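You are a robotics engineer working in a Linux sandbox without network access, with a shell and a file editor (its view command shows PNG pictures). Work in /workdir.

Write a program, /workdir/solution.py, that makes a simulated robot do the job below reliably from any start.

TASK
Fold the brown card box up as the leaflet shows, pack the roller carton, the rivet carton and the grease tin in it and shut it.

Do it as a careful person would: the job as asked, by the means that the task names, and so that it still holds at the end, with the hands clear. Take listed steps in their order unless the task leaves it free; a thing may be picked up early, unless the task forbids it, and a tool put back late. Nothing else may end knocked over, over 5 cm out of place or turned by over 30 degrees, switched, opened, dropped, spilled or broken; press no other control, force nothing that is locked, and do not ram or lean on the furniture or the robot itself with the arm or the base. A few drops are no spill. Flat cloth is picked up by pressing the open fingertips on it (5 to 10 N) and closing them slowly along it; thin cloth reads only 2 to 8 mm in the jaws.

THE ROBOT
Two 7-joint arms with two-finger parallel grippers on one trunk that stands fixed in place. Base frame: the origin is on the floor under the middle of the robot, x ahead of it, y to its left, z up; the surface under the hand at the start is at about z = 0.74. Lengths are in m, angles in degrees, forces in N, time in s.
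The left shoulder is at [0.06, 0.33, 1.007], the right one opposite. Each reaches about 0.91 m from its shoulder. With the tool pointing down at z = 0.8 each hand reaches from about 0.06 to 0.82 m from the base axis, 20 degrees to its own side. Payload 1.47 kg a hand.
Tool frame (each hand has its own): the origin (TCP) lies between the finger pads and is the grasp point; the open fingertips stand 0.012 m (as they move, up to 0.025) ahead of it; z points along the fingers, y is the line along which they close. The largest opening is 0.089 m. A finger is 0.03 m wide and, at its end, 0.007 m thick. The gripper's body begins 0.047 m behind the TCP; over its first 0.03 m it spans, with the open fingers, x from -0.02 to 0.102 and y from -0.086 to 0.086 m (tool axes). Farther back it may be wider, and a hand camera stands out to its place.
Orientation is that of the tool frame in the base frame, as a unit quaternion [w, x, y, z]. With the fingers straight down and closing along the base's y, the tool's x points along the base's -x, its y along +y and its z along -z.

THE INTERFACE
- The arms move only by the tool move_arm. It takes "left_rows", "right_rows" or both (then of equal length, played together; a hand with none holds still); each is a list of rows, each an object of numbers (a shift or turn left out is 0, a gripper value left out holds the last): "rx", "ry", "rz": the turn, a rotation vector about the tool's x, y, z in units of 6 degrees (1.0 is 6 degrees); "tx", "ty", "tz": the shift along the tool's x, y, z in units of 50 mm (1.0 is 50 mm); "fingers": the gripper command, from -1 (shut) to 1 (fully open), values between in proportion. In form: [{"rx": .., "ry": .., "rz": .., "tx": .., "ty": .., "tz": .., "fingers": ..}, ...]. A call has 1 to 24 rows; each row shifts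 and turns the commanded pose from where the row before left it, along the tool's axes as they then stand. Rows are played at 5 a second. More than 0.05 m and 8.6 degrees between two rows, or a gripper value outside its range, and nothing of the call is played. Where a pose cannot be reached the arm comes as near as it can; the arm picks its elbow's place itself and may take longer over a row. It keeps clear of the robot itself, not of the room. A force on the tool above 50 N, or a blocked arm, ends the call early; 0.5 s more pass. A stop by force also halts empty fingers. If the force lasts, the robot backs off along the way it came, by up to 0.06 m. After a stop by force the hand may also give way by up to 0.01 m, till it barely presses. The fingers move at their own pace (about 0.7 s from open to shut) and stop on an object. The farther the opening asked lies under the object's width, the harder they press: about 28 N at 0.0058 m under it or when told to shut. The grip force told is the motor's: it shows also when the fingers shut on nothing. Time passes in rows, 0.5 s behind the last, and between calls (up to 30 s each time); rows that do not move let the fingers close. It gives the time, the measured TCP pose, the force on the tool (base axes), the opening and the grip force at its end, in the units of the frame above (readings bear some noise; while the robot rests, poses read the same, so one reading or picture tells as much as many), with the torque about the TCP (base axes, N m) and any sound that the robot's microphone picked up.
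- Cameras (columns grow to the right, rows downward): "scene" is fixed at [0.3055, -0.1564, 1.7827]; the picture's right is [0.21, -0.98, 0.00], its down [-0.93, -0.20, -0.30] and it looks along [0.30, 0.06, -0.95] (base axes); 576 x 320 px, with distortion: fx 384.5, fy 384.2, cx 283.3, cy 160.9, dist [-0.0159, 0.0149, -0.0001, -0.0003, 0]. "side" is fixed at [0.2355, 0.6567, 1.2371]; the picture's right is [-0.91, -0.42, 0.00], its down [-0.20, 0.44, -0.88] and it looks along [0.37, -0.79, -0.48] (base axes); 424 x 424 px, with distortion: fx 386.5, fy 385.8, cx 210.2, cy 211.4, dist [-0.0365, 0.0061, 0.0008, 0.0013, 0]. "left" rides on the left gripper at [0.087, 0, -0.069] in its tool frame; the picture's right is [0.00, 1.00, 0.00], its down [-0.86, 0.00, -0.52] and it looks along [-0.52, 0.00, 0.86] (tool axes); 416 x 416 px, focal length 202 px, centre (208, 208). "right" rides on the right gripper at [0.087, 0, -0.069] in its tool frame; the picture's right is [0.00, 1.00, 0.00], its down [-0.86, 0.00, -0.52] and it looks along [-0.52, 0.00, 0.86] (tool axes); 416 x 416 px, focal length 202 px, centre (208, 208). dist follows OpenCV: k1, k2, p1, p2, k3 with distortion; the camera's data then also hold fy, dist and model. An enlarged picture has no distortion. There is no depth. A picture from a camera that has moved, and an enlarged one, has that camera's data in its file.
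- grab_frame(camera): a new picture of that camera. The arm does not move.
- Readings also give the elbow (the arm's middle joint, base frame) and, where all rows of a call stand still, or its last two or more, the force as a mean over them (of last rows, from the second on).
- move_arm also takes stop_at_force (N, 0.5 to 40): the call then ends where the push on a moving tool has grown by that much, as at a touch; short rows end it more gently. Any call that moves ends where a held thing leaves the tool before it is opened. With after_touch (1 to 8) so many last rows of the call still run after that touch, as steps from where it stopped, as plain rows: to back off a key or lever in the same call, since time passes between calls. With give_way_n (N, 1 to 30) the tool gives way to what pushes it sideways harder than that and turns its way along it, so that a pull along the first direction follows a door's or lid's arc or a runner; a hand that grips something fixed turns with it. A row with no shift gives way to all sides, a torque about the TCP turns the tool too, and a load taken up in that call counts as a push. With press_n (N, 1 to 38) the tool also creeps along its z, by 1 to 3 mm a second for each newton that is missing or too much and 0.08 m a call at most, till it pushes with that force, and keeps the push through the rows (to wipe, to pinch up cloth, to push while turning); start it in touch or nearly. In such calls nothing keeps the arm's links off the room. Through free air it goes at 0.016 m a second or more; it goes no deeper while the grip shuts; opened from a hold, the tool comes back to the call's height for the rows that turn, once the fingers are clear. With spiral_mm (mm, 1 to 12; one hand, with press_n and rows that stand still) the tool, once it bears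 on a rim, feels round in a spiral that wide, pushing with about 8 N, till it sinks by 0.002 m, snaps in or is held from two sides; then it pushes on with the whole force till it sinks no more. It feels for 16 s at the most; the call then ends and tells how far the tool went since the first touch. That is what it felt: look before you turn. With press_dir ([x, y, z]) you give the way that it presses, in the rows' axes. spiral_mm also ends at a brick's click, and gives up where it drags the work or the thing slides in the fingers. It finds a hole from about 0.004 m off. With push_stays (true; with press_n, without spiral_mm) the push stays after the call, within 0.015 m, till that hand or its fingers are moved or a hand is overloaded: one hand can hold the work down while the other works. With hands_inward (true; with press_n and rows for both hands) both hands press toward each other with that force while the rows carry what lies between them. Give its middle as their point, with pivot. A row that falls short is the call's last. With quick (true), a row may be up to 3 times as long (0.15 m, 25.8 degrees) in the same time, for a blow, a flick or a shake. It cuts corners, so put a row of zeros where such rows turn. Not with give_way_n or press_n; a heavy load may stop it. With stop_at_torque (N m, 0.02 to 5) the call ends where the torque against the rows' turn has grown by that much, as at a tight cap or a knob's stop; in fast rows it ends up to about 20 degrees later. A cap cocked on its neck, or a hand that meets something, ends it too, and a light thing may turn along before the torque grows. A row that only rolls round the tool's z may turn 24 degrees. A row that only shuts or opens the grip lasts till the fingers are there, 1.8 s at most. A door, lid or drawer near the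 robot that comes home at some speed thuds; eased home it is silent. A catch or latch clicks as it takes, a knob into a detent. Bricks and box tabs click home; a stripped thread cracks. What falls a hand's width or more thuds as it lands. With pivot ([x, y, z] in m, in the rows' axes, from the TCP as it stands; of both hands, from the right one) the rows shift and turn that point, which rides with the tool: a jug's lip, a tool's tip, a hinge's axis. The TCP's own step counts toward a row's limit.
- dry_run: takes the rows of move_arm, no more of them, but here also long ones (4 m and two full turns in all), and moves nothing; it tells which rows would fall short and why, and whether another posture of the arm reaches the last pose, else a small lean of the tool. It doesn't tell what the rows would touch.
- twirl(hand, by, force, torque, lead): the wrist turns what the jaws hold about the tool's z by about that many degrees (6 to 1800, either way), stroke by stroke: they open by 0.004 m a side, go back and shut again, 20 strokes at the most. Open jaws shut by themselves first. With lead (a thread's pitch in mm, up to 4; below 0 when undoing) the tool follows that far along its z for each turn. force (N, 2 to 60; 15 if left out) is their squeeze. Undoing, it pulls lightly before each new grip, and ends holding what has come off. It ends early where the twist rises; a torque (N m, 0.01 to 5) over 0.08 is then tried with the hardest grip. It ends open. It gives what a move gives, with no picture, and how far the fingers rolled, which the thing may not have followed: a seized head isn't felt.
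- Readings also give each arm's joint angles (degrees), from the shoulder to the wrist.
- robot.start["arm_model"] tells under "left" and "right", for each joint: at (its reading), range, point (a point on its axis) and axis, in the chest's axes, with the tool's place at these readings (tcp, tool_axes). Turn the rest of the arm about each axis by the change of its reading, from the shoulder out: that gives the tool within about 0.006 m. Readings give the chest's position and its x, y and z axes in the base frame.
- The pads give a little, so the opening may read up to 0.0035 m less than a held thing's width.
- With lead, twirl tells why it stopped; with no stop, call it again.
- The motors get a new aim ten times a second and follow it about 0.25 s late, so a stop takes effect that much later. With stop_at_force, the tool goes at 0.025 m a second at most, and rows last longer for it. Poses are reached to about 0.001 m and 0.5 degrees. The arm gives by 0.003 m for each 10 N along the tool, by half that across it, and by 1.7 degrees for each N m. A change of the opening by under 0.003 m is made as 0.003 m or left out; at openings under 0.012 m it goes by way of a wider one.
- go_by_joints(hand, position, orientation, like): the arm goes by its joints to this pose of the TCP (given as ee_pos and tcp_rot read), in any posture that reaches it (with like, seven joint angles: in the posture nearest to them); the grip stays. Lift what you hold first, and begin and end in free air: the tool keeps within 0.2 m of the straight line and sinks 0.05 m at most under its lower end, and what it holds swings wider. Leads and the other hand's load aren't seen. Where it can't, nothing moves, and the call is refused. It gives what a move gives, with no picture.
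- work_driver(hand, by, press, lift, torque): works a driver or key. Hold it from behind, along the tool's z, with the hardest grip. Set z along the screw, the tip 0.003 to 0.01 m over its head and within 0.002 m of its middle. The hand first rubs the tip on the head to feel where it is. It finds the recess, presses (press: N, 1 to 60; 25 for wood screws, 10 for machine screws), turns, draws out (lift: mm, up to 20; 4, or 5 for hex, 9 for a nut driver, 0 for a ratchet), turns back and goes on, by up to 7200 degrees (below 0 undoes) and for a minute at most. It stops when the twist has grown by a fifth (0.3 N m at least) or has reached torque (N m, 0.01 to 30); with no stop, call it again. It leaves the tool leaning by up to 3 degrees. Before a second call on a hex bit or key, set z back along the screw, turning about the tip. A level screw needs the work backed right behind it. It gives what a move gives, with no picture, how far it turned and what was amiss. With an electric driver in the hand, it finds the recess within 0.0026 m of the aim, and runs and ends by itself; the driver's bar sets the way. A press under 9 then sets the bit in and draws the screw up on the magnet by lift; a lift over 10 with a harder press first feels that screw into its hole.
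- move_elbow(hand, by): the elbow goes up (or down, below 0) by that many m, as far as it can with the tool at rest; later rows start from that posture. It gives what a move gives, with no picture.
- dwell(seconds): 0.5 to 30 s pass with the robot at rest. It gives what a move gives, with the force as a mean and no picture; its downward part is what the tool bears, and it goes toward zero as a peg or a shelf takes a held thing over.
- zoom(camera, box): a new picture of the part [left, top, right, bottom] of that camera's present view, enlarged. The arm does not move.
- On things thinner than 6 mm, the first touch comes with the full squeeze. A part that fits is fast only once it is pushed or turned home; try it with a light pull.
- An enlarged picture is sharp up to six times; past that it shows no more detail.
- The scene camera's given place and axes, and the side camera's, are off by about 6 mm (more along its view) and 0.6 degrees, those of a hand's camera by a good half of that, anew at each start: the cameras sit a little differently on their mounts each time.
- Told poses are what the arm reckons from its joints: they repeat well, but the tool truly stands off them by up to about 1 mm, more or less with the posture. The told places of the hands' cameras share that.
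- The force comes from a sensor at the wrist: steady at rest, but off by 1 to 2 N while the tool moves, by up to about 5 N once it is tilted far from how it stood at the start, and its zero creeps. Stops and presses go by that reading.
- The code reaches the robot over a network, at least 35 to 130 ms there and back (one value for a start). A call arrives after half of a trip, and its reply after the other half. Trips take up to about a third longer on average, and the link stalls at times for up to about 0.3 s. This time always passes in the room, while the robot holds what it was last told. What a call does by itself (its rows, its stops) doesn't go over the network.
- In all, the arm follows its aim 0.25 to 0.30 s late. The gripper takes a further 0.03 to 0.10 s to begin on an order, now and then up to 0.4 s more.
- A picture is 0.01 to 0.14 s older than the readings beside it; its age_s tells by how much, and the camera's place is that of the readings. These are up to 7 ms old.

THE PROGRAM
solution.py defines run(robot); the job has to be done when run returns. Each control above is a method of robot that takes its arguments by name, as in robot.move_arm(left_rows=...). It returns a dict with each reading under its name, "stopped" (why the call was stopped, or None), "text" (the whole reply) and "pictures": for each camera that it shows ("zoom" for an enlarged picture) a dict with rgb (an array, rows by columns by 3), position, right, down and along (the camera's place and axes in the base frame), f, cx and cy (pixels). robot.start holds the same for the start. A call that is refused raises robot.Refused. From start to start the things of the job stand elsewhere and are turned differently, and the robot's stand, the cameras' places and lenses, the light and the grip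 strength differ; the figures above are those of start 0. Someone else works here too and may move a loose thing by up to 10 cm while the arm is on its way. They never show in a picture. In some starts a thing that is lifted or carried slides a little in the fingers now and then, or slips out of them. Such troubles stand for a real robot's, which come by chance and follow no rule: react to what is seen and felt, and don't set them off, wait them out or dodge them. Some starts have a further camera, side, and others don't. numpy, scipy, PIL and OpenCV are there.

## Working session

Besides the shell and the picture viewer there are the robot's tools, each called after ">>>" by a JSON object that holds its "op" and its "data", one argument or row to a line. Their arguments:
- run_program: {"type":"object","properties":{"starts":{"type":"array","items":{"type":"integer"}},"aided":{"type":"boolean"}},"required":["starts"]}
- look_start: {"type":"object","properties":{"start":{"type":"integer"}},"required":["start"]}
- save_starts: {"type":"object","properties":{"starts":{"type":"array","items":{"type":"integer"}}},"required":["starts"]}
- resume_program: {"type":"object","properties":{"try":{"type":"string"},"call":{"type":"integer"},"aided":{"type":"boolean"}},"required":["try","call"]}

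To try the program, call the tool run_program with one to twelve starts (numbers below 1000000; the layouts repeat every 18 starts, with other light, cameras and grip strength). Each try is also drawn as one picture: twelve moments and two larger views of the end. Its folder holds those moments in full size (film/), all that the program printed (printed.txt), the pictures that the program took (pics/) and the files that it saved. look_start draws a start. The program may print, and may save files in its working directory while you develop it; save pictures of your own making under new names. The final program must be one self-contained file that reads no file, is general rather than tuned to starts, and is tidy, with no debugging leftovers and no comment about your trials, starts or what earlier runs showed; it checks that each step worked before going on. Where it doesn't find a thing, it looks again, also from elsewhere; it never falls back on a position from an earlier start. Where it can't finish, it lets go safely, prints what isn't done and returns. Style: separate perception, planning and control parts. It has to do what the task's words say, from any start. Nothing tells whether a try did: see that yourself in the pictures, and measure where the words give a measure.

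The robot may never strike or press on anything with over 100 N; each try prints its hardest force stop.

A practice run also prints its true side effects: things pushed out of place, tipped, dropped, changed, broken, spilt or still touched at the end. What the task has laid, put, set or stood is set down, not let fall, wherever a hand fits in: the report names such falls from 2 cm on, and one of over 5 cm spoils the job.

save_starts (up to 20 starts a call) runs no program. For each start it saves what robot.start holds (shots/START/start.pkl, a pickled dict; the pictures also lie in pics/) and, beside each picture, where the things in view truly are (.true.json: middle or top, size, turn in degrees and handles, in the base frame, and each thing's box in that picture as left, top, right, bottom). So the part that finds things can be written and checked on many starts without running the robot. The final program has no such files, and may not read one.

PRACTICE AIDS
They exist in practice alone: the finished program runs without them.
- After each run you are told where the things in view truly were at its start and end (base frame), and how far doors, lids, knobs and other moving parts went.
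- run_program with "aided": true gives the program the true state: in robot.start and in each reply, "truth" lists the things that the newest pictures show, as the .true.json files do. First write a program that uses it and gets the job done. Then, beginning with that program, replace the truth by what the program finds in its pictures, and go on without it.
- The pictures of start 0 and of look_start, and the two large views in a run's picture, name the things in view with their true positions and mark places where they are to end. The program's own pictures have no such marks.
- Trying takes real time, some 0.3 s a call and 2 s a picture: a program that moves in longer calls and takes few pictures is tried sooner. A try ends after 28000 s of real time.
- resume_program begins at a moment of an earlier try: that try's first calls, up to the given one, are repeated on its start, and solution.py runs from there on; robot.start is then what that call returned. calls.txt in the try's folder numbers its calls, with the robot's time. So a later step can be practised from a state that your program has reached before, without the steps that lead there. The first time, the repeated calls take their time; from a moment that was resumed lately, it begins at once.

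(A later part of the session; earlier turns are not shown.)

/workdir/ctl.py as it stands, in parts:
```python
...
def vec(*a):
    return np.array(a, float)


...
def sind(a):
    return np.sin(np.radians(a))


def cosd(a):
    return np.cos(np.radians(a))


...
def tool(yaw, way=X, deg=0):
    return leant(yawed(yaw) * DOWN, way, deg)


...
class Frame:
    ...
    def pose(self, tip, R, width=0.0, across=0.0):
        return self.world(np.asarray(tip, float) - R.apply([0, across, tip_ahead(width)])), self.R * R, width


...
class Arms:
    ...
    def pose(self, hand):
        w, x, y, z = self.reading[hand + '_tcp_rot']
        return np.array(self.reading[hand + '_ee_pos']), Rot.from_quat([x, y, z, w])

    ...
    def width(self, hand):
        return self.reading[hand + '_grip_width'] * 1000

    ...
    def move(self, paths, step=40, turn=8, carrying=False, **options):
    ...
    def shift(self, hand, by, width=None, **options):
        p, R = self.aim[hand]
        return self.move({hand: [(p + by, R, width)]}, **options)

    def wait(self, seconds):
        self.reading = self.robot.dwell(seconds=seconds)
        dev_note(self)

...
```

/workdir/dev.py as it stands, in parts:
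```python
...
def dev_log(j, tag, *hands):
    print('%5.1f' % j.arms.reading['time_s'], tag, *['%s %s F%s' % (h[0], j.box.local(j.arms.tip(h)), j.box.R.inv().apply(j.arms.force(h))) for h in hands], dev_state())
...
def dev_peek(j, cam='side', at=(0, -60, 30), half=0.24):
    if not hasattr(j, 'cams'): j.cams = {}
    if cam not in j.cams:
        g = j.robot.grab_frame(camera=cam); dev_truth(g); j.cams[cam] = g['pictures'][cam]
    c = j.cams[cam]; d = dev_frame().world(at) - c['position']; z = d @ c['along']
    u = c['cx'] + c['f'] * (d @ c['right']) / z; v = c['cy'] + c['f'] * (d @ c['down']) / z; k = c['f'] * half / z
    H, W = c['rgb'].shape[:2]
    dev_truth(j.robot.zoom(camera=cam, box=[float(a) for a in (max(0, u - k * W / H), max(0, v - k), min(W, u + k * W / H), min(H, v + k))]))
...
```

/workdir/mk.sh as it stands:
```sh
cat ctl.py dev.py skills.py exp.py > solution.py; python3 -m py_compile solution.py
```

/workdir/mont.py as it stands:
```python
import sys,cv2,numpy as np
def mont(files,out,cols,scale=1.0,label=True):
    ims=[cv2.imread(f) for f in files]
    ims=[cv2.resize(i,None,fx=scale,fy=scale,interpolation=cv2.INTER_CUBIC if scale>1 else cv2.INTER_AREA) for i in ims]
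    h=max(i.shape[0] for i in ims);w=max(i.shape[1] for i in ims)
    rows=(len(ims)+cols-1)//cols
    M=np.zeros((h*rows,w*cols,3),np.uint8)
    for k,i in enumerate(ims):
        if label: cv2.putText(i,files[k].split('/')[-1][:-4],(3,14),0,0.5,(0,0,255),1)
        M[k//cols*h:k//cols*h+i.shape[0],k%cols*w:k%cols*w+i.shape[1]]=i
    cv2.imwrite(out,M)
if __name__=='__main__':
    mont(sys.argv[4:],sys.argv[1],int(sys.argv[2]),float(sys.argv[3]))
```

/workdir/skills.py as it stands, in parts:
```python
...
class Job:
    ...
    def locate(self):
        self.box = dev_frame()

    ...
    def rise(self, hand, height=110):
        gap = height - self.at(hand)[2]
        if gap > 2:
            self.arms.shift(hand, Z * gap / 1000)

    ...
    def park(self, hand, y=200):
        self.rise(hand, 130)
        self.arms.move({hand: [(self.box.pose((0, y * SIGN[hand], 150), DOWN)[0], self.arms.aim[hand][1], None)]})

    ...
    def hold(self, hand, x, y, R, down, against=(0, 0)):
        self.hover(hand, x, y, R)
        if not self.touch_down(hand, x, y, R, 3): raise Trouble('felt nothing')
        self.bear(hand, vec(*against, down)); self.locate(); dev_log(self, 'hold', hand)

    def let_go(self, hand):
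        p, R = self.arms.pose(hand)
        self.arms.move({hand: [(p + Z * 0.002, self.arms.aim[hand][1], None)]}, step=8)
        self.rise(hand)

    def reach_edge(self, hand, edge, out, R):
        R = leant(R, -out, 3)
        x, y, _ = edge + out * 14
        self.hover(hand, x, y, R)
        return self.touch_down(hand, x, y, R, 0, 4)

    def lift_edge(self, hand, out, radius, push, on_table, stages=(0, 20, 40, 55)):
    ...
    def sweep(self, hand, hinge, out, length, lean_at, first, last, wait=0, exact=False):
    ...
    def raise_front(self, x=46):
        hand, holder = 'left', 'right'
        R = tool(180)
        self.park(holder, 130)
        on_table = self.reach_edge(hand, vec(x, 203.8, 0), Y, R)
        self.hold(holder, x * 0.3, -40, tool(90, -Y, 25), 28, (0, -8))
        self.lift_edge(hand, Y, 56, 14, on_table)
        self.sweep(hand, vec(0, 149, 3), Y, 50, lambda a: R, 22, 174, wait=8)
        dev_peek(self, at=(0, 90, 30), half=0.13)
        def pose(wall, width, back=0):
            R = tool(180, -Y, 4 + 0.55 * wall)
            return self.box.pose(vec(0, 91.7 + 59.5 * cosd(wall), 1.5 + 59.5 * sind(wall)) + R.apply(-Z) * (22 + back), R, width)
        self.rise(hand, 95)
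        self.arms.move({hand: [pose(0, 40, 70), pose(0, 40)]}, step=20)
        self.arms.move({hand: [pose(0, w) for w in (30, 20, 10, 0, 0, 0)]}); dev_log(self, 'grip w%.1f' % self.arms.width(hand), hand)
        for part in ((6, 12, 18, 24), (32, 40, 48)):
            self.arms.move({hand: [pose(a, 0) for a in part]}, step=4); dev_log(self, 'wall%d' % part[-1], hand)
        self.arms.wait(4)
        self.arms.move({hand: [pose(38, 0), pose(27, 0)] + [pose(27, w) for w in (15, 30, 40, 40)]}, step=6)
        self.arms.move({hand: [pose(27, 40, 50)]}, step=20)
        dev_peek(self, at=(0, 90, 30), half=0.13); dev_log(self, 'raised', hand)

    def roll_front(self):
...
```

View /workdir/v/m.png

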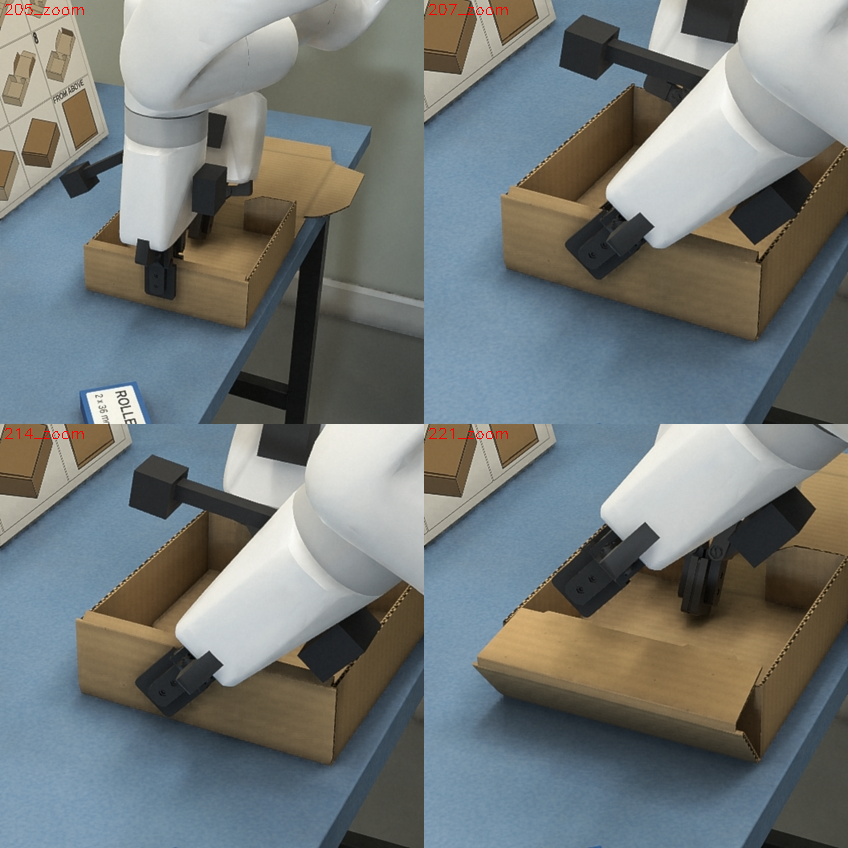

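```bash
cd /workdir; for r in 020 021 022 025; do echo == $r; tail -22 runs/${r}_start0/printed.txt | cut -c1-210; done; sed -n 112,128p runs/032_start0/calls.txt
```

```text
== 020
247.4 hold r [ 36.3 -34.8   8.2] F[-2.5 -2.9 24.1] box 517 -59 1 y1 t0 near77 far75 nfe77 ffe76 nbe74 fbe73
250.9  pre l [ 45.6 212.1   0.1] F[-1.3  8.6  8.3] r [ 36.3 -34.7   8.2] F[-2.1 -3.  23.7] box 517 -59 1 y1 t0 near77 far75 nfe77 ffe76 nbe74 fbe73
256.0  lift13 l [ 45.6 208.8  21.7] F[1.3 7.3 0.9] r [ 36.4 -34.8   8.2] F[-2.6 -3.2 24.1] box 517 -59 1 y1 t0 near77 far75 nfe77 ffe76 nbe74 fbe73 fw4 wt7 iw6
261.0  lift26 l [ 45.7 198.2  45.9] F[0.7 7.8 2.3] r [ 36.4 -34.8   8.2] F[-2.3 -3.2 23.6] box 517 -59 1 y1 t0 near77 far75 nfe77 ffe76 nbe74 fbe73 fw11 wt14 iw13
266.1  lift39 l [ 43.6 162.2  58.7] F[0.1 0.2 0.4] r [ 36.5 -34.8   8.2] F[-2.2 -2.9 23.4] box 517 -59 1 y1 t0 near77 far75 nfe77 ffe76 nbe74 fbe73 wt7 iw-2
Traceback (most recent call last):
  File "solution.py", line 369, in run
    j.raise_front(); j.roll_front()
    ~~~~~~~~~~~~~^^
  File "solution.py", line 357, in raise_front
    self.lift_edge(hand, hinge, Y, 112, 8, False, (0, 13, 26, 39, 52))
    ~~~~~~~~~~~~~~^^^^^^^^^^^^^^^^^^^^^^^^^^^^^^^^^^^^^^^^^^^^^^^^^^^^
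  File "solution.py", line 267, in lift_edge
    if self.felt(hand) @ spoke(a1) < 0.3 * push: raise Trouble('slipped')
                                                 ^^^^^^^^^^^^^^^^^^^^^^^^
<run_path>.Trouble: slipped
== 021
248.9 hold r [ 36.6 -34.5   8.4] F[-1.6 -5.  26.8] box 517 -59 1 y1 t0 near77 far75 nfe77 ffe76 nbe74 fbe73
252.5  pre l [ 45.9 211.4   0.1] F[-2.  12.6  9. ] r [ 36.6 -34.4   8.4] F[-1.1 -5.  26.2] box 517 -59 1 y1 t0 near77 far75 nfe77 ffe76 nbe74 fbe73
256.5  lift20 l [ 45.8 208.7  14.1] F[ 0.8 14.   2.1] r [ 36.7 -34.6   8.4] F[-1.6 -5.3 26.4] box 517 -59 1 y1 t0 near77 far75 nfe77 ffe76 nbe74 fbe73 wt7 iw7
260.6  lift40 l [ 46.  199.5  34. ] F[-1.2 12.6  5.2] r [ 36.7 -34.8   8.4] F[-1.4 -5.6 26.2] box 517 -59 1 y1 t0 near77 far75 nfe77 ffe76 nbe74 fbe73 wt15 iw22
264.2  lift58 l [ 46.1 182.1  48.7] F[-1.3  8.7  9.7] r [ 36.7 -34.8   8.4] F[-1.3 -5.4 26.1] box 517 -59 1 y1 t0 near77 far75 nfe77 ffe76 nbe74 fbe73 wt11 iw51
266.0 lifted box 517 -59 1 y1 t0 near77 far75 nfe77 ffe76 nbe74 fbe73 iw22
266.0 raised l [ 44.7 216.   49.5] F[0.4 0.1 0.2] box 517 -59 1 y1 t0 near77 far75 nfe77 ffe76 nbe74 fbe73 iw22
274.1 roll45,43 w0 l [ 23.2 146.4  79.3] F[0.4 0.2 0.7] box 517 -59 1 y1 t0 near77 far75 nfe77 ffe76 nbe74 fbe73 fw2 iw22
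277.6 roll85,43 w19 l [ 0.5 94.9 80.9] F[0.3 0.2 0.3] box 517 -59 1 y1 t0 near77 far75 nfe77 ffe76 nbe74 fbe73 fw2 iw22
279.7 roll91,85 w48 l [ 0.5 80.4 63. ] F[0.  0.4 0.3] box 517 -59 1 y1 t0 near77 far75 nfe77 ffe76 nbe74 fbe73 fw2 iw22
281.9 roll90,120 w38 l [ 0.8 73.  41.1] F[0.2 0.5 0.4] box 517 -59 1 y1 t0 near77 far75 nfe77 ffe76 nbe74 fbe73 fw2 iw22
283.6 roll90,150 w27 l [ 1.1 79.4 26.2] F[0.6 0.5 0.4] box 517 -59 1 y1 t0 near77 far75 nfe77 ffe76 nbe74 fbe73 fw2 iw22
285.0 roll90,180 w9 l [ 0.6 87.8 18.9] F[ 0.5  0.1 -0.1] box 517 -59 1 y1 t0 near77 far75 nfe77 ffe76 nbe74 fbe73 fw2 iw22
286.1 pinch w0.0 l [ 0.3 87.6 19.7] F[0.3 0.2 0.1] box 517 -59 1 y1 t0 near77 far75 nfe77 ffe76 nbe74 fbe73 fw2 iw22
288.6 front l [  0.5  87.9 109.3] F[0.2 0.2 0.2] box 517 -58 1 y1 t0 near77 far75 nfe77 ffe76 nbe74 fbe73 fw2 iw22
== 022
270.5 roll12,45 w0 l [ 45.6 181.9  24.5] F[ 0.5  1.9 -0.3] box 517 -59 1 y1 t0 near77 far75 nfe77 ffe76 nbe74 fbe73 fw11 wt8 iw41
274.5 roll48,45 w0 l [ 21.2 143.1  59.8] F[1.5 3.7 1.7] box 517 -59 1 y1 t0 near77 far75 nfe77 ffe76 nbe74 fbe73 fw44 wt11 iw47
277.8 roll91,40 w26 l [-0.8 91.2 81.1] F[-0.6  2.   0.8] box 517 -59 1 y1 t0 near75 far73 nfe95 ffe95 nbe74 fbe73 fw92 wt7 iw36
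279.9 roll91,85 w49 l [ 0.4 78.7 67.7] F[-0.1 -0.5  5.8] box 517 -59 1 y1 t0 near75 far74 nfe99 ffe101 nbe74 fbe73 fw92 wt12 iw57
282.0 roll90,120 w41 l [ 1.6 74.6 46.6] F[0.5 4.3 9.3] box 517 -59 1 y1 t0 near75 far74 nfe108 ffe106 nbe74 fbe73 fw94 wt11 iw61
   >> 283.8 stopped in row 4 (left hand): the held thing left the tool; the commanded pose is now the measured one
283.8 roll90,150 w33 l [ 2.3 76.2 40.7] F[-0.5  2.8  4.5] box 517 -60 1 y1 t0 near73 far68 nfe128 ffe119 nbe74 fbe73 fw98 wt9 iw52
285.7 roll90,180 w33 l [ 3.2 78.1 35.2] F[-1.6 -3.3 26.6] box 517 -61 1 y1 t0 near72 far69 nfe112 ffe116 nbe74 fbe73 fw96 wt9 iw64
286.7 pinch w33.2 l [ 3.2 78.6 34.8] F[-1.3 -3.  26.1] box 517 -61 1 y1 t0 near72 far69 nfe112 ffe116 nbe74 fbe73 fw95 wt9 iw65
   >> 289.4 stopped in row 1 (left hand): the held thing left the tool; the commanded pose is now the measured one
290.4 front l [  3.2  77.9 107.6] F[0.5 0.9 0. ] box 518 -63 1 y1 t0 near72 far70 nfe80 ffe78 nbe74 fbe73 fw57 iw34
== 025
368.8 roll48,45 l [ 21.1 144.7  60.5] F[1.9 3.2 1.5] box 521 -60 1 y-1 t0 near83 far80 nfe92 ffe85 nbe88 fbe86 fw44 wt14 iw42
372.4 roll90,40 l [-0.9 81.  82.3] F[-0.1  1.7  1.3] box 521 -60 1 y-1 t0 near83 far80 nfe92 ffe91 nbe88 fbe86 fw91 wt8 iw31
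374.2 roll90,70 l [ 0.4 62.6 75.8] F[-0.1  3.5  2.7] box 521 -60 1 y-1 t0 near83 far80 nfe109 ffe103 nbe88 fbe86 fw92 wt17 iw46
376.4 roll90,100 l [ 1.4 46.4 59.9] F[-0.2  3.1  7. ] box 521 -60 1 y-1 t0 near83 far80 nfe113 ffe104 nbe88 fbe86 fw92 wt30 iw60
378.0 roll90,120 l [ 1.5 47.  56.2] F[-4.   4.6 20.7] box 521 -60 1 y-1 t0 near83 far81 nfe111 ffe102 nbe88 fbe86 fw92 wt24 iw72
379.5 roll90,140 l [ 1.6 48.2 52.8] F[-5.8 -0.  29.8] box 521 -60 1 y-1 t0 near83 far82 nfe108 ffe101 nbe88 fbe86 fw92 wt21 iw80
   >> 381.1 stopped in row 5 (left hand): the force on the tool passed its limit at 51 N (the readings are from after the stop); the commanded pose is now the measured one
381.1 roll90,160 l [ 3.1 47.1 49.9] F[-0.   0.6  2.7] box 521 -60 1 y-1 t0 near85 far82 nfe98 ffe95 nbe88 fbe86 fw91 wt25 iw83
393.7 front l [  0.4  64.1 130.6] F[0.4 0.9 0.4] box 521 -60 1 y-1 t0 near85 far83 nfe92 ffe85 nbe88 fbe86 fw52 wt12 iw50
112 255.4 s go_by_joints
113 256.7 s move_arm
114 258.9 s move_arm
115 260.6 s move_arm
116 261.6 s move_arm
117 263.9 s move_arm
118 265.1 s move_arm
119 266.3 s move_arm
120 267.2 s move_arm
121 269.6 s go_by_joints
122 271.0 s move_arm
123 272.8 s move_arm
124 275.1 s go_by_joints
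125 276.3 s move_arm
126 278.0 s move_arm
127 279.4 s move_arm
128 280.3 s move_arm
```

```bash
cd /workdir
cat > exp.py <<'E'
def run(robot):
    j=Job(robot); hand='left'
    j.lift_edge(hand, Y, 62, 9, True, stages=(0, 15, 30, 42, 55))
E
sh mk.sh; sed -n 124,131p runs/032_start0/calls.txt
```

```text
124 275.1 s go_by_joints
125 276.3 s move_arm
126 278.0 s move_arm
127 279.4 s move_arm
128 280.3 s move_arm
129 281.5 s move_arm
130 282.9 s move_arm
131 287.0 s move_arm
```

>>> {"op": "resume_program", "data": {
  "try": "032_start0",
  "call": 127,
  "aided": true
}}

```text
start 0: the program ran to its end; ended at 299 s after 10 calls; force stops 0; side effects: kitbox is still touched; picture: runs/035_start0/film.png
truly, at the start (base frame, m): brown card box middle [0.591, -0.059, 0.741], turned -176.0 degrees; roller carton middle [0.48, 0.193, 0.75], turned 129.0 degrees; brown card box inside top [0.591, -0.061, 0.743], turned -176.0 degrees; rivet carton middle [0.772, 0.164, 0.748], turned 171.0 degrees; grease tin middle [0.692, -0.465, 0.748], turned -8.0 degrees; brown card box right back ear middle [0.487, -0.185, 0.741], turned to 0.0 degrees (shut 90.0, open 0.0); brown card box right front ear middle [0.469, 0.05, 0.741], turned to -0.0 degrees (shut 90.0, open 0.0); brown card box inner wall middle [0.577, 0.118, 0.741], turned to -0.0 degrees (shut 90.0, open 0.0); brown card box right side middle [0.478, -0.068, 0.741], turned to 0.0 degrees (shut 90.0, open 0.0); brown card box wall top middle [0.58, 0.089, 0.741], turned to -0.0 degrees (shut 90.0, open 0.0); brown card box front wall middle [0.582, 0.059, 0.741], turned to -0.0 degrees (shut 90.0, open 0.0); brown card box right lid wing middle [0.506, -0.301, 0.741], turned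 to 0.0 degrees (shut 90.0, open 0.0); brown card box back wall middle [0.599, -0.177, 0.741], turned to -0.0 degrees (shut 90.0, open 0.0); brown card box lid middle [0.608, -0.29, 0.741], turned to 0.0 degrees (shut 90.0, open 0.0); brown card box left front ear middle [0.695, 0.066, 0.741], turned to -0.0 degrees (shut 90.0, open 0.0); brown card box left back ear middle [0.712, -0.168, 0.741], turned to 0.0 degrees (shut 90.0, open 0.0)
truly, at the end (base frame, m): brown card box middle [0.521, -0.079, 0.741], turned -179.0 degrees; roller carton middle [0.48, 0.193, 0.75], turned 129.0 degrees; brown card box inside top [0.521, -0.08, 0.743], turned -179.0 degrees; rivet carton middle [0.772, 0.164, 0.748], turned 171.0 degrees; grease tin middle [0.692, -0.465, 0.748], turned -8.0 degrees; brown card box left back ear middle [0.579, -0.166, 0.768], turned to 90.0 degrees (shut 90.0, open 0.0); brown card box back wall middle [0.523, -0.197, 0.741], turned to 0.2 degrees (shut 90.0, open 0.0); brown card box right back ear middle [0.466, -0.168, 0.767], turned to 88.7 degrees (shut 90.0, open 0.0); brown card box left side middle [0.607, -0.077, 0.768], turned to 90.6 degrees (shut 90.0, open 0.0); brown card box inner wall middle [0.518, 0.098, 0.751], turned to -0.8 degrees (shut 90.0, open 0.0); brown card box right side middle [0.435, -0.08, 0.768], turned to 91.3 degrees (shut 90.0, open 0.0); brown card box wall top middle [0.518, 0.069, 0.743], turned to 16.2 degrees (shut 90.0, open 0.0); brown card box front wall middle [0.519, 0.04, 0.742], turned to 0.7 degrees (shut 90.0, open 0.0); brown card box left front ear middle [0.576, 0.011, 0.768], turned to 88.7 degrees (shut 90.0, open 0.0); brown card box right front ear middle [0.463, 0.009, 0.767], turned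 to 89.5 degrees (shut 90.0, open 0.0); brown card box lid middle [0.525, -0.31, 0.742], turned to -0.1 degrees (shut 90.0, open 0.0)
truly, parts that move: brown card box right back ear turns from 90 (shut) to 0 (open) degrees: 0 at the start, -49.6 to 151.4 on the way, 88.7 at the end; brown card box right front ear turns from 90 (shut) to 0 (open) degrees: -0 at the start, -49.7 to 152.7 on the way, 89.5 at the end; brown card box inner wall turns from 90 (shut) to 0 (open) degrees: -0 at the start, -0.8 to 14.8 on the way, -0.8 at the end; brown card box right side turns from 90 (shut) to 0 (open) degrees: 0 at the start, -0.9 to 152.2 on the way, 91.3 at the end; brown card box wall top turns from 90 (shut) to 0 (open) degrees: -0 at the start, -0 to 42.7 on the way, 16.2 at the end; brown card box front wall turns from 90 (shut) to 0 (open) degrees: -0 at the start, -0.1 to 5.9 on the way, 0.7 at the end; brown card box right lid wing turns from 90 (shut) to 0 (open) degrees: 0 at the start, 0 to 0.1 on the way, 0.1 at the end; brown card box back wall turns from 90 (shut) to 0 (open) degrees: -0 at the start, -0 to 0.2 on the way, 0.2 at the end
283.1  pre l [ 45.8 212.1   0.3] F[-1.7  9.2  7.4] r [ 14.3 -40.2   8.3] F[-2.9 -4.8 27.5] box 521 -79 1 y1 t0 near91 far91 nfe90 ffe89 nbe89 fbe90
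286.6  lift15 l [ 44.6 210.5  13.1] F[2.3 9.2 1.1] r [ 13.3 -40.2   8.3] F[-3.1 -4.9 27.7] box 521 -79 1 y1 t0 near91 far91 nfe90 ffe89 nbe89 fbe90 fw2 wt4 iw4
290.1  lift30 l [ 44.6 206.1  28.8] F[0.6 9.5 2.2] r [ 13.3 -40.2   8.3] F[-3.1 -4.9 27.7] box 521 -79 1 y1 t0 near91 far91 nfe90 ffe89 nbe89 fbe90 fw5 wt10 iw10
292.9  lift42 l [ 44.7 199.7  40.8] F[1.  9.5 3.2] r [ 13.4 -40.2   8.3] F[-3.  -4.8 27.7] box 521 -79 1 y1 t0 near91 far91 nfe90 ffe89 nbe89 fbe90 fw6 wt17 iw15
295.9  lift55 l [ 44.5 185.   50.1] F[-0.5  7.5  5.7] r [ 13.4 -40.3   8.3] F[-2.9 -5.2 27.5] box 521 -79 1 y1 t0 near91 far91 nfe90 ffe89 nbe89 fbe90 wt43 iw15
298.6 lifted box 521 -79 1 y1 t0 near91 far91 nfe90 ffe89 nbe89 fbe90 wt16
```

```bash
cd /workdir; python3 - <<'E'
s=open('skills.py').read()
s=s.replace("self.lift_edge(hand, Y, 56, 14, on_table)\n        self.sweep(hand, vec(0, 149, 3), Y, 50, lambda a: R, 22, 174, wait=8)","self.lift_edge(hand, Y, 62, 9, on_table, (0, 15, 30, 42, 58))\n        self.raise_wall()\n\n    def raise_wall(self, last=160):\n        hand, R = 'left', tool(180)\n        self.sweep(hand, vec(0, 144.6, 0), Y, 56, lambda a: R, 18, last, wait=8)")
s=s.replace("vec(0, 91.7 + 59.5 * cosd(wall), 1.5 + 59.5 * sind(wall)) + R.apply(-Z) * (22 + back)","vec(0, 91.7 + 53.5 * cosd(wall), 1.5 + 53.5 * sind(wall)) + R.apply(-Z) * (28 + back)")
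open('skills.py','w').write(s)
E
cat > exp.py <<'E'
def run(robot):
    j=Job(robot); hand='left'
    j.raise_wall(); j.roll_front()
E
sh mk.sh; tail -3 runs/035_start0/calls.txt
```

```text
135 292.9 s move_arm
136 295.9 s move_arm
137 298.6 s move_arm
```

>>> {"op": "resume_program", "data": {
  "try": "035_start0",
  "call": 137,
  "aided": true
}}

```text
start 0: the program ran to its end; ended at 359 s after 37 calls; force stops 0; side effects: kitbox is still touched; picture: runs/036_start0/film.png
truly, at the start (base frame, m): brown card box middle [0.591, -0.059, 0.741], turned -176.0 degrees; roller carton middle [0.48, 0.193, 0.75], turned 129.0 degrees; brown card box inside top [0.591, -0.061, 0.743], turned -176.0 degrees; rivet carton middle [0.772, 0.164, 0.748], turned 171.0 degrees; grease tin middle [0.692, -0.465, 0.748], turned -8.0 degrees; brown card box right back ear middle [0.487, -0.185, 0.741], turned to 0.0 degrees (shut 90.0, open 0.0); brown card box right front ear middle [0.469, 0.05, 0.741], turned to -0.0 degrees (shut 90.0, open 0.0); brown card box inner wall middle [0.577, 0.118, 0.741], turned to -0.0 degrees (shut 90.0, open 0.0); brown card box right side middle [0.478, -0.068, 0.741], turned to 0.0 degrees (shut 90.0, open 0.0); brown card box wall top middle [0.58, 0.089, 0.741], turned to -0.0 degrees (shut 90.0, open 0.0); brown card box front wall middle [0.582, 0.059, 0.741], turned to -0.0 degrees (shut 90.0, open 0.0); brown card box right lid wing middle [0.506, -0.301, 0.741], turned to 0.0 degrees (shut 90.0, open 0.0); brown card box back wall middle [0.599, -0.177, 0.741], turned to -0.0 degrees (shut 90.0, open 0.0); brown card box lid middle [0.608, -0.29, 0.741], turned to 0.0 degrees (shut 90.0, open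 0.0); brown card box left front ear middle [0.695, 0.066, 0.741], turned to -0.0 degrees (shut 90.0, open 0.0); brown card box left back ear middle [0.712, -0.168, 0.741], turned to 0.0 degrees (shut 90.0, open 0.0)
truly, at the end (base frame, m): brown card box middle [0.521, -0.077, 0.741], turned -179.0 degrees; roller carton middle [0.48, 0.193, 0.75], turned 129.0 degrees; brown card box inside top [0.521, -0.078, 0.743], turned -179.0 degrees; rivet carton middle [0.772, 0.164, 0.748], turned 171.0 degrees; grease tin middle [0.692, -0.465, 0.748], turned -8.0 degrees; brown card box left back ear middle [0.58, -0.164, 0.768], turned to 89.9 degrees (shut 90.0, open 0.0); brown card box back wall middle [0.523, -0.195, 0.742], turned to 0.4 degrees (shut 90.0, open 0.0); brown card box inner wall middle [0.519, 0.019, 0.795], turned to 30.7 degrees (shut 90.0, open 0.0); brown card box right back ear middle [0.466, -0.167, 0.767], turned to 88.6 degrees (shut 90.0, open 0.0); brown card box left side middle [0.607, -0.075, 0.768], turned to 90.7 degrees (shut 90.0, open 0.0); brown card box wall top middle [0.519, 0.046, 0.785], turned to 81.1 degrees (shut 90.0, open 0.0); brown card box front wall middle [0.519, 0.032, 0.762], turned to 50.7 degrees (shut 90.0, open 0.0); brown card box right side middle [0.435, -0.078, 0.768], turned to 91.1 degrees (shut 90.0, open 0.0); brown card box right front ear middle [0.463, 0.011, 0.767], turned to 89.2 degrees (shut 90.0, open 0.0); brown card box left front ear middle [0.576, 0.013, 0.768], turned to 88.8 degrees (shut 90.0, open 0.0); brown card box lid middle [0.525, -0.308, 0.742], turned to -0.4 degrees (shut 90.0, open 0.0)
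truly, parts that move: brown card box right back ear turns from 90 (shut) to 0 (open) degrees: 0 at the start, 0 to 88.7 on the way, 88.6 at the end; brown card box right front ear turns from 90 (shut) to 0 (open) degrees: -0 at the start, -0 to 95.9 on the way, 89.2 at the end; brown card box inner wall turns from 90 (shut) to 0 (open) degrees: -0 at the start, -0.8 to 63.4 on the way, 30.7 at the end; brown card box right side turns from 90 (shut) to 0 (open) degrees: 0 at the start, 0 to 91.4 on the way, 91.1 at the end; brown card box wall top turns from 90 (shut) to 0 (open) degrees: -0 at the start, -0 to 151.5 on the way, 81.1 at the end; brown card box front wall turns from 90 (shut) to 0 (open) degrees: -0 at the start, -0.1 to 90.2 on the way, 50.7 at the end; brown card box right lid wing turns from 90 (shut) to 0 (open) degrees: 0 at the start, 0 to 0 on the way, 0 at the end; brown card box back wall turns from 90 (shut) to 0 (open) degrees: -0 at the start, -0 to 0.4 on the way, 0.4 at the end
305.9 swept l [  1.3 111.9  18.5] F[0.8 2.7 1.9] box 521 -79 1 y1 t0 near91 far91 nfe96 ffe96 nbe89 fbe90 wt151 iw8
314.5  held l [  1.2 112.1  18.3] F[1.3 2.1 1.8] box 521 -78 1 y1 t0 near91 far91 nfe96 ffe96 nbe89 fbe90 wt152 iw8
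317.1 rest box 521 -78 1 y1 t0 near91 far91 nfe90 ffe89 nbe89 fbe90 wt90
322.8 grip w3.2 l [  0.6 142.9  29.5] F[-3.   0.5  1.2] box 521 -78 1 y1 t0 near91 far91 nfe90 ffe89 nbe89 fbe90 wt92 iw2
325.1 wall24 l [  0.6 132.   49.4] F[-0.9  1.  -2.7] box 521 -78 1 y1 t0 near91 far91 nfe90 ffe89 nbe89 fbe90 fw23 wt83
327.5 wall48 l [  1.1 114.   64.4] F[-1.   2.1 -2.6] box 521 -78 1 y1 t0 near91 far91 nfe90 ffe89 nbe89 fbe90 fw47 wt74
336.2 raised l [  1.  113.8  99.4] F[0.4 0.2 0.2] box 521 -78 1 y1 t0 near91 far91 nfe90 ffe89 nbe89 fbe90 fw24 wt81
344.7 wall l [ 0.1 79.3 53.9] F[ 0.7  3.1 -0.6] box 521 -77 1 y1 t0 near91 far91 nfe90 ffe89 nbe89 fbe90 fw54 wt81
346.5 wall l [ 0.1 55.4 63.1] F[-0.1  2.9 -0.6] box 521 -77 1 y1 t0 near91 far91 nfe90 ffe90 nbe89 fbe90 fw88 wt81
349.3 jaws28,42 w42.3 l [ 0.3 75.3 52. ] F[0.6 2.3 0.7] box 521 -77 1 y1 t0 near91 far91 nfe90 ffe90 nbe89 fbe90 fw88 wt82
350.8 jaws12,42 w42.8 l [-0.4 73.1 41.1] F[-0.9  2.2  3.6] box 521 -77 1 y1 t0 near91 far91 nfe90 ffe90 nbe89 fbe90 fw90 wt98 iw7
352.4 jaws0,38 w37.6 l [ 1.4 75.1 26.7] F[0.6 3.3 6.9] box 521 -77 1 y1 t0 near91 far91 nfe90 ffe90 nbe89 fbe90 fw90 wt99 iw34
354.3 jaws0,14 w21.3 l [ 1.5 83.6 20.8] F[ 3.8 -2.6  1.6] box 521 -77 1 y1 t0 near91 far91 nfe90 ffe90 nbe89 fbe90 fw89 wt97 iw63
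355.6 jaws0,10 w21.3 l [ 1.2 83.9 20.8] F[ 3.1 -4.9  2.1] box 521 -77 1 y1 t0 near91 far91 nfe90 ffe90 nbe89 fbe90 fw89 wt97 iw63
356.6 pinch w21.3 l [ 1.1 84.1 20.8] F[ 2.6 -4.2  1.6] box 521 -77 1 y1 t0 near91 far91 nfe90 ffe90 nbe89 fbe90 fw89 wt97 iw63
359.3 front l [ -0.6  89.1 105.3] F[-0.2  0.5 -0.2] box 521 -77 1 y1 t0 near91 far91 nfe89 ffe89 nbe89 fbe90 fw51 wt81 iw31
```

```bash
cd /workdir; tail -16 runs/036_start0/calls.txt
cat > exp.py <<'E'
def run(robot):
    j=Job(robot); hand='left'
    for i in range(3):
        j.arms.wait(3); dev_log(j, 'wait w%.1f' % j.arms.width(hand), hand)
    dev_peek(j, at=(0, 70, 50), half=0.13)
    def jaws(lean, width, z, cmd=None):
        return j.box.pose((0, 93.9, z), tool(180, Y, lean), width, -width / 2)[:2] + (width if cmd is None else cmd,)
    if j.arms.width(hand) > 12:
        j.arms.move({hand: [jaws(0, 30, 20)] * 2 + [jaws(0, 30, 7)]}, step=5); dev_log(j, 'low w%.1f' % j.arms.width(hand), hand)
        for w in (24, 19, 14, 9):
            j.arms.move({hand: [jaws(0, w, 7)] * 2}, step=5); dev_log(j, 'w%d w%.1f' % (w, j.arms.width(hand)), hand)
        j.arms.shift(hand, 0 * Z, 0); dev_log(j, 'pinch w%.1f' % j.arms.width(hand), hand)
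        j.arms.wait(3); dev_log(j, 'wait w%.1f' % j.arms.width(hand), hand)
    j.arms.shift(hand, 0 * Z, 30); j.rise(hand); dev_peek(j, at=(0, 70, 50), half=0.13); dev_log(j, 'front', hand)
E
sh mk.sh
```

```text
159 346.5 s move_arm
160 346.6 s zoom
161 349.3 s move_arm
162 349.4 s zoom
163 350.8 s move_arm
164 350.9 s zoom
165 352.4 s move_arm
166 352.5 s zoom
167 354.3 s move_arm
168 354.4 s zoom
169 355.6 s move_arm
170 355.7 s zoom
171 356.6 s move_arm
172 358.1 s move_arm
173 359.3 s move_arm
174 359.4 s zoom
```

>>> {"op": "resume_program", "data": {
  "try": "036_start0",
  "call": 171,
  "aided": true
}}

```text
start 0: the program ran to its end; ended at 384 s after 16 calls; force stops 0; side effects: kitbox is still touched; picture: runs/037_start0/film.png
truly, at the start (base frame, m): brown card box middle [0.591, -0.059, 0.741], turned -176.0 degrees; roller carton middle [0.48, 0.193, 0.75], turned 129.0 degrees; brown card box inside top [0.591, -0.061, 0.743], turned -176.0 degrees; rivet carton middle [0.772, 0.164, 0.748], turned 171.0 degrees; grease tin middle [0.692, -0.465, 0.748], turned -8.0 degrees; brown card box right back ear middle [0.487, -0.185, 0.741], turned to 0.0 degrees (shut 90.0, open 0.0); brown card box right front ear middle [0.469, 0.05, 0.741], turned to -0.0 degrees (shut 90.0, open 0.0); brown card box inner wall middle [0.577, 0.118, 0.741], turned to -0.0 degrees (shut 90.0, open 0.0); brown card box right side middle [0.478, -0.068, 0.741], turned to 0.0 degrees (shut 90.0, open 0.0); brown card box wall top middle [0.58, 0.089, 0.741], turned to -0.0 degrees (shut 90.0, open 0.0); brown card box front wall middle [0.582, 0.059, 0.741], turned to -0.0 degrees (shut 90.0, open 0.0); brown card box right lid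 wing middle [0.506, -0.301, 0.741], turned to 0.0 degrees (shut 90.0, open 0.0); brown card box back wall middle [0.599, -0.177, 0.741], turned to -0.0 degrees (shut 90.0, open 0.0); brown card box lid middle [0.608, -0.29, 0.741], turned to 0.0 degrees (shut 90.0, open 0.0); brown card box left front ear middle [0.695, 0.066, 0.741], turned to -0.0 degrees (shut 90.0, open 0.0); brown card box left back ear middle [0.712, -0.168, 0.741], turned to 0.0 degrees (shut 90.0, open 0.0)
truly, at the end (base frame, m): brown card box middle [0.521, -0.074, 0.741], turned -179.0 degrees; roller carton middle [0.48, 0.193, 0.75], turned 129.0 degrees; brown card box inside top [0.521, -0.076, 0.743], turned -179.0 degrees; rivet carton middle [0.772, 0.164, 0.748], turned 171.0 degrees; grease tin middle [0.692, -0.465, 0.748], turned -8.0 degrees; brown card box left back ear middle [0.579, -0.162, 0.768], turned to 89.9 degrees (shut 90.0, open 0.0); brown card box back wall middle [0.523, -0.192, 0.742], turned to 0.4 degrees (shut 90.0, open 0.0); brown card box wall top middle [0.519, 0.014, 0.795], turned to 83.5 degrees (shut 90.0, open 0.0); brown card box right back ear middle [0.466, -0.164, 0.767], turned to 88.6 degrees (shut 90.0, open 0.0); brown card box left side middle [0.607, -0.073, 0.768], turned to 90.6 degrees (shut 90.0, open 0.0); brown card box inner wall middle [0.52, 0.01, 0.769], turned to 95.6 degrees (shut 90.0, open 0.0); brown card box front wall middle [0.519, 0.018, 0.768], turned to 89.5 degrees (shut 90.0, open 0.0); brown card box right side middle [0.435, -0.076, 0.768], turned to 91.1 degrees (shut 90.0, open 0.0); brown card box right front ear middle [0.463, 0.013, 0.767], turned to 89.6 degrees (shut 90.0, open 0.0); brown card box left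 front ear middle [0.576, 0.015, 0.768], turned to 89.6 degrees (shut 90.0, open 0.0); brown card box lid middle [0.525, -0.305, 0.742], turned to -0.4 degrees (shut 90.0, open 0.0)
truly, parts that move: brown card box right back ear turns from 90 (shut) to 0 (open) degrees: 0 at the start, 0 to 88.7 on the way, 88.6 at the end; brown card box right front ear turns from 90 (shut) to 0 (open) degrees: -0 at the start, -0 to 95.9 on the way, 89.6 at the end; brown card box inner wall turns from 90 (shut) to 0 (open) degrees: -0 at the start, -0.8 to 97.7 on the way, 95.6 at the end; brown card box right side turns from 90 (shut) to 0 (open) degrees: 0 at the start, 0 to 91.3 on the way, 91.1 at the end; brown card box wall top turns from 90 (shut) to 0 (open) degrees: -0 at the start, -0 to 151.5 on the way, 83.5 at the end; brown card box front wall turns from 90 (shut) to 0 (open) degrees: -0 at the start, -0 to 90.3 on the way, 89.5 at the end; brown card box right lid wing turns from 90 (shut) to 0 (open) degrees: 0 at the start, 0 to 0 on the way, 0 at the end; brown card box back wall turns from 90 (shut) to 0 (open) degrees: -0 at the start, -0 to 0.4 on the way, 0.4 at the end
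360.4 wait w21.3 l [ 1.1 83.6 20.8] F[ 1.7 -3.2  2.2] box 521 -77 1 y1 t0 near91 far91 nfe90 ffe90 nbe89 fbe90 fw89 wt96 iw65
364.0 wait w20.7 l [ 1.  83.8 20.9] F[ 1.8 -2.6  3.2] box 521 -76 1 y1 t0 near91 far91 nfe90 ffe90 nbe89 fbe90 fw89 wt95 iw66
367.6 wait w20.7 l [ 0.9 84.1 20.7] F[ 1.7 -2.6  2.6] box 521 -76 1 y1 t0 near91 far91 nfe90 ffe90 nbe89 fbe90 fw89 wt94 iw67
369.5 low w29.9 l [-1.2 82.   5.5] F[ 0.7 -2.   3.1] box 521 -76 1 y1 t0 near91 far91 nfe90 ffe90 nbe89 fbe90 fw89 wt97 iw62
370.6 w24 w27.5 l [-1.2 80.8  5.5] F[ 1.9 -7.1  1.8] box 521 -76 1 y1 t0 near91 far91 nfe90 ffe90 nbe89 fbe90 fw89 wt96 iw64
372.2 w19 w22.8 l [-1.1 84.4  6. ] F[ 0.7 -5.4  3. ] box 521 -75 1 y1 t0 near91 far91 nfe90 ffe90 nbe89 fbe90 fw89 wt85 iw80
373.8 w14 w16.8 l [-1.2 87.3  6.3] F[ 1.1 -5.5  2.1] box 521 -75 1 y1 t0 near91 far91 nfe90 ffe90 nbe89 fbe90 fw89 wt74 iw98
   >> 375.4 heard: click, click
375.4 w9 w9.5 l [-1.2 91.3  5.5] F[ 0.6 -3.2  3.2] box 521 -74 1 y1 t0 near91 far91 nfe90 ffe90 nbe89 fbe90 fw90 wt83 iw97
377.0 pinch w9.2 l [-1.1 91.3  5.4] F[ 0.9 -3.3  3.2] box 521 -74 1 y1 t0 near91 far91 nfe90 ffe90 nbe89 fbe90 fw90 wt83 iw97
380.6 wait w9.2 l [-1.1 91.4  5.2] F[ 1.  -3.5  3. ] box 521 -74 1 y1 t0 near91 far91 nfe90 ffe90 nbe89 fbe90 fw90 wt83 iw97
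383.7 front l [ -0.5  92.3 109. ] F[ 0.5  0.5 -0.1] box 521 -74 1 y1 t0 near91 far91 nfe90 ffe90 nbe89 fbe90 fw90 wt84 iw96
```

```bash
cd /workdir
tail -6 runs/037_start0/calls.txt
python3 - <<'E'
s=open('skills.py').read()
s+='''
    def fold_wing(self, sx, last=150):
        hand, holder, y = 'right', 'left', -250
        R, out = tool(90, -Y, 10), sx * X
        hinge = vec(sx * 82, y, 0)
        self.park(holder, -100)
        on_table = self.reach_edge(hand, hinge + 43.5 * out, out, R)
        self.hold(holder, -15 * sx, y + 6, tool(-90, Y, 25), 28, (-8 * sx, 0))
        self.lift_edge(hand, out, 43.5, 15, on_table)
        self.sweep(hand, hinge, out, 43.5, lambda a: tool(90, -Y, np.interp(a, [60, 110], [10, 22])), 20, last, wait=9)
        self.let_go(holder); self.locate()

    def fold_flap(self, last=175):
        hand, holder, R = 'right', 'left', tool(180)
        self.park(holder, -100)
        on_table = self.reach_edge(hand, vec(0, -361.7, 0), -Y, R)
        self.hold(holder, 0, -190, tool(-90, Y, 25), 28, (0, 8))
        self.lift_edge(hand, -Y, 44, 15, on_table)
        self.sweep(hand, vec(0, -317.5, 0), -Y, 44, lambda a: R, 20, last, wait=9)
        self.let_go(holder); self.locate()
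'''
open('skills.py','w').write(s)
E
cat > exp.py <<'E'
def run(robot):
    j=Job(robot); hand='left'
    j.let_go('right')
    j.park('right', 230)
    j.arms.shift(hand, vec(0.01, 0.07, 0.001), step=10); j.locate(); dev_log(j, 'slid', hand)
    j.arms.shift(hand, 0 * Z, 30); j.rise(hand); dev_peek(j, at=(0, -120, 30), half=0.26); j.locate(); dev_log(j, 'front', hand)
    j.fold_wing(1); dev_peek(j, at=(0, -120, 30), half=0.26)
    j.fold_wing(-1); dev_peek(j, at=(0, -120, 30), half=0.26)
    j.fold_flap(); dev_peek(j, at=(0, -120, 30), half=0.26); dev_log(j, 'end')
E
sh mk.sh
```

```text
182 375.4 s move_arm
183 377.0 s move_arm
184 380.6 s dwell
185 382.4 s move_arm
186 383.7 s move_arm
187 383.8 s zoom
```

>>> {"op": "resume_program", "data": {
  "try": "037_start0",
  "call": 184,
  "aided": true
}}

```text
start 0: the program ran to its end; ended at 554 s after 83 calls; force stops 0; side effects: none; picture: runs/038_start0/film.png
truly, at the start (base frame, m): brown card box middle [0.591, -0.059, 0.741], turned -176.0 degrees; roller carton middle [0.48, 0.193, 0.75], turned 129.0 degrees; brown card box inside top [0.591, -0.061, 0.743], turned -176.0 degrees; rivet carton middle [0.772, 0.164, 0.748], turned 171.0 degrees; grease tin middle [0.692, -0.465, 0.748], turned -8.0 degrees; brown card box right back ear middle [0.487, -0.185, 0.741], turned to 0.0 degrees (shut 90.0, open 0.0); brown card box right front ear middle [0.469, 0.05, 0.741], turned to -0.0 degrees (shut 90.0, open 0.0); brown card box inner wall middle [0.577, 0.118, 0.741], turned to -0.0 degrees (shut 90.0, open 0.0); brown card box right side middle [0.478, -0.068, 0.741], turned to 0.0 degrees (shut 90.0, open 0.0); brown card box wall top middle [0.58, 0.089, 0.741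], turned to -0.0 degrees (shut 90.0, open 0.0); brown card box front wall middle [0.582, 0.059, 0.741], turned to -0.0 degrees (shut 90.0, open 0.0); brown card box right lid wing middle [0.506, -0.301, 0.741], turned to 0.0 degrees (shut 90.0, open 0.0); brown card box back wall middle [0.599, -0.177, 0.741], turned to -0.0 degrees (shut 90.0, open 0.0); brown card box lid middle [0.608, -0.29, 0.741], turned to 0.0 degrees (shut 90.0, open 0.0); brown card box left front ear middle [0.695, 0.066, 0.741], turned to -0.0 degrees (shut 90.0, open 0.0); brown card box left back ear middle [0.712, -0.168, 0.741], turned to 0.0 degrees (shut 90.0, open 0.0)
truly, at the end (base frame, m): brown card box middle [0.531, -0.002, 0.742], turned -179.0 degrees; roller carton middle [0.48, 0.193, 0.75], turned 129.0 degrees; brown card box inside top [0.531, -0.003, 0.743], turned -179.0 degrees; rivet carton middle [0.772, 0.164, 0.748], turned 171.0 degrees; grease tin middle [0.692, -0.465, 0.748], turned -8.0 degrees; brown card box lid flap middle [0.536, -0.314, 0.763], turned to 103.0 degrees (shut 90.0, open 0.0); brown card box lid middle [0.535, -0.233, 0.741], turned to 0.0 degrees (shut 90.0, open 0.0); brown card box back wall middle [0.533, -0.12, 0.742], turned to -0.0 degrees (shut 90.0, open 0.0); brown card box right lid wing middle [0.452, -0.238, 0.762], turned to 86.5 degrees (shut 90.0, open 0.0); brown card box left lid wing middle [0.62, -0.235, 0.762], turned to 82.0 degrees (shut 90.0, open 0.0); brown card box right back ear middle [0.475, -0.092, 0.768], turned to 88.4 degrees (shut 90.0, open 0.0); brown card box left back ear middle [0.589, -0.089, 0.768], turned to 89.8 degrees (shut 90.0, open 0.0); brown card box right side middle [0.444, -0.003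, 0.768], turned to 91.0 degrees (shut 90.0, open 0.0); brown card box left side middle [0.617, 0.0, 0.768], turned to 90.6 degrees (shut 90.0, open 0.0); brown card box wall top middle [0.529, 0.087, 0.795], turned to 84.4 degrees (shut 90.0, open 0.0); brown card box inner wall middle [0.529, 0.083, 0.769], turned to 94.8 degrees (shut 90.0, open 0.0)
truly, parts that move: brown card box right back ear turns from 90 (shut) to 0 (open) degrees: 0 at the start, 0 to 88.6 on the way, 88.4 at the end; brown card box right front ear turns from 90 (shut) to 0 (open) degrees: -0 at the start, -0 to -0 on the way, -0 at the end; brown card box inner wall turns from 90 (shut) to 0 (open) degrees: -0 at the start, -0 to 97.7 on the way, 94.8 at the end; brown card box right side turns from 90 (shut) to 0 (open) degrees: 0 at the start, 0 to 91.1 on the way, 91 at the end; brown card box wall top turns from 90 (shut) to 0 (open) degrees: -0 at the start, -0 to 97.3 on the way, 84.4 at the end; brown card box front wall turns from 90 (shut) to 0 (open) degrees: -0 at the start, -0 to 90.3 on the way, 89.5 at the end; brown card box right lid wing turns from 90 (shut) to 0 (open) degrees: 0 at the start, -0.2 to 145.8 on the way, 86.5 at the end; brown card box back wall turns from 90 (shut) to 0 (open) degrees: -0 at the start, -0.1 to 0.4 on the way, -0 at the end
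fbe90 iw95 fwing82
462.7 hold l [  14.1 -245.2    8.7] F[ 3.   4.6 27.2] box 531 -1 2 y1 t0 near91 far91 nbe88 fbe90 iw95 fwing82
466.3  pre r [-132.8 -249.5    0.4] F[-14.7   0.6   7.4] l [  14.1 -245.3    8.9] F[ 3.5  4.  26.5] box 531 -1 2 y1 t0 near91 far91 nbe88 fbe90 iw95 fwing82
469.5  lift20 r [-130.2 -250.4   10.9] F[-14.1  -1.9  -1.9] l [  15.1 -245.5    8.9] F[ 5.3  2.8 25.9] box 531 -1 2 y1 t0 near91 far91 nbe88 fbe90 iw95 nw13 fwing82
472.8  lift40 r [-122.2 -250.4   27.5] F[-14.   -1.2   3.8] l [  15.1 -245.6    9. ] F[ 6.5  2.1 25.3] box 532 -1 2 y1 t0 near91 far91 nbe88 fbe90 iw95 nw37 fwing82
475.4  lift55 r [-109.9 -250.4   38.1] F[-9.9 -1.8  7.5] l [  15.1 -245.6    9. ] F[ 6.7  2.  25.1] box 532 -1 2 y1 t0 near91 far91 nbe88 fbe90 iw95 nw59 fwing82
476.9 lifted box 532 -1 2 y1 t0 near91 far91 nbe88 fbe90 iw95 nw26 fwing82
483.1 swept r [ -65.8 -249.8   21.4] F[-5.7  1.1  1.9] box 532 -2 2 y1 t0 near91 far91 nbe88 fbe90 iw95 nw145 fwing82
492.8  held r [ -65.3 -250.    21.4] F[-4.8  1.   1.7] box 532 -2 2 y1 t0 near91 far91 nbe88 fbe90 iw95 nw146 fwing82
495.4 rest box 532 -2 2 y1 t0 near91 far91 nbe88 fbe90 iw95 nw86 fwing82
516.1 hold l [  -0.9 -190.5    8.5] F[-1.9  8.9 25.9] box 531 -2 1 y1 t0 near91 far91 nbe88 fbe90 wt84 iw95 nw86 fwing82
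519.7  pre r [  -2.6 -367.    -0.3] F[ -0.7 -13.4   5.3] l [  -0.8 -190.6    8.5] F[-1.7  8.8 25.8] box 531 -2 2 y1 t0 near91 far91 nbe88 fbe90 wt84 iw95 nw86 fwing82
522.9  lift20 r [  -2.5 -364.5   12.6] F[  1.6 -14.4   0.5] l [  -0.9 -190.6    8.5] F[-2.2  9.1 26. ] box 531 -2 1 y1 t0 near91 far91 nbe88 fbe90 wt84 iw95 flap17 nw86 fwing82
526.2  lift40 r [  -2.7 -356.5   28.5] F[ -1.4 -12.7   5.8] l [  -0.8 -191.5    8.5] F[-1.7  8.8 25.8] box 531 -1 2 y1 t0 near91 far91 nbe88 fbe90 wt84 iw95 flap41 nw86 fwing82
528.8  lift55 r [  -2.5 -345.1   38. ] F[ -2.8 -10.1  10. ] l [  -0.7 -191.5    8.5] F[-1.5  8.5 25.3] box 531 -1 2 y1 t0 near91 far91 nbe88 fbe90 wt84 iw95 flap60 nw86 fwing82
531.1 lifted box 531 -1 2 y1 t0 near91 far91 nbe88 fbe90 wt84 iw95 flap27 nw86 fwing82
538.8 swept r [  -0.4 -293.6    6.8] F[ 0.2 -1.1  2.5] box 531 -2 2 y1 t0 near91 far91 nbe88 fbe90 wt84 iw95 flap171 nw86 fwing82
548.4  held r [  -0.6 -293.7    6.4] F[ 1.4 -0.1  2.2] box 531 -2 2 y1 t0 near91 far91 nbe88 fbe90 wt84 iw95 flap172 nw86 fwing82
551.0 rest box 531 -2 2 y1 t0 near91 far91 nbe88 fbe90 wt84 iw95 flap103 nw86 fwing82
553.7 end box 531 -2 2 y1 t0 near91 far91 nbe88 fbe90 wt84 iw95 flap103 nw86 fwing82
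```

```bash
cd /workdir; ls runs/038_start0/pics; tail -2 runs/038_start0/calls.txt; grep -n -E "elbow|travel|REFUSED|>>" runs/038_start0/printed.txt; python3 mont.py v/m.png 2 1 $(ls runs/038_start0/pics/*zoom.png | tail -4)
```

```text
227_side.json
227_side.png
228_zoom.json
228_zoom.png
236_zoom.json
236_zoom.png
263_zoom.json
263_zoom.png
289_zoom.json
289_zoom.png
316_zoom.json
316_zoom.png
266 553.7 s move_arm
267 553.8 s zoom
```

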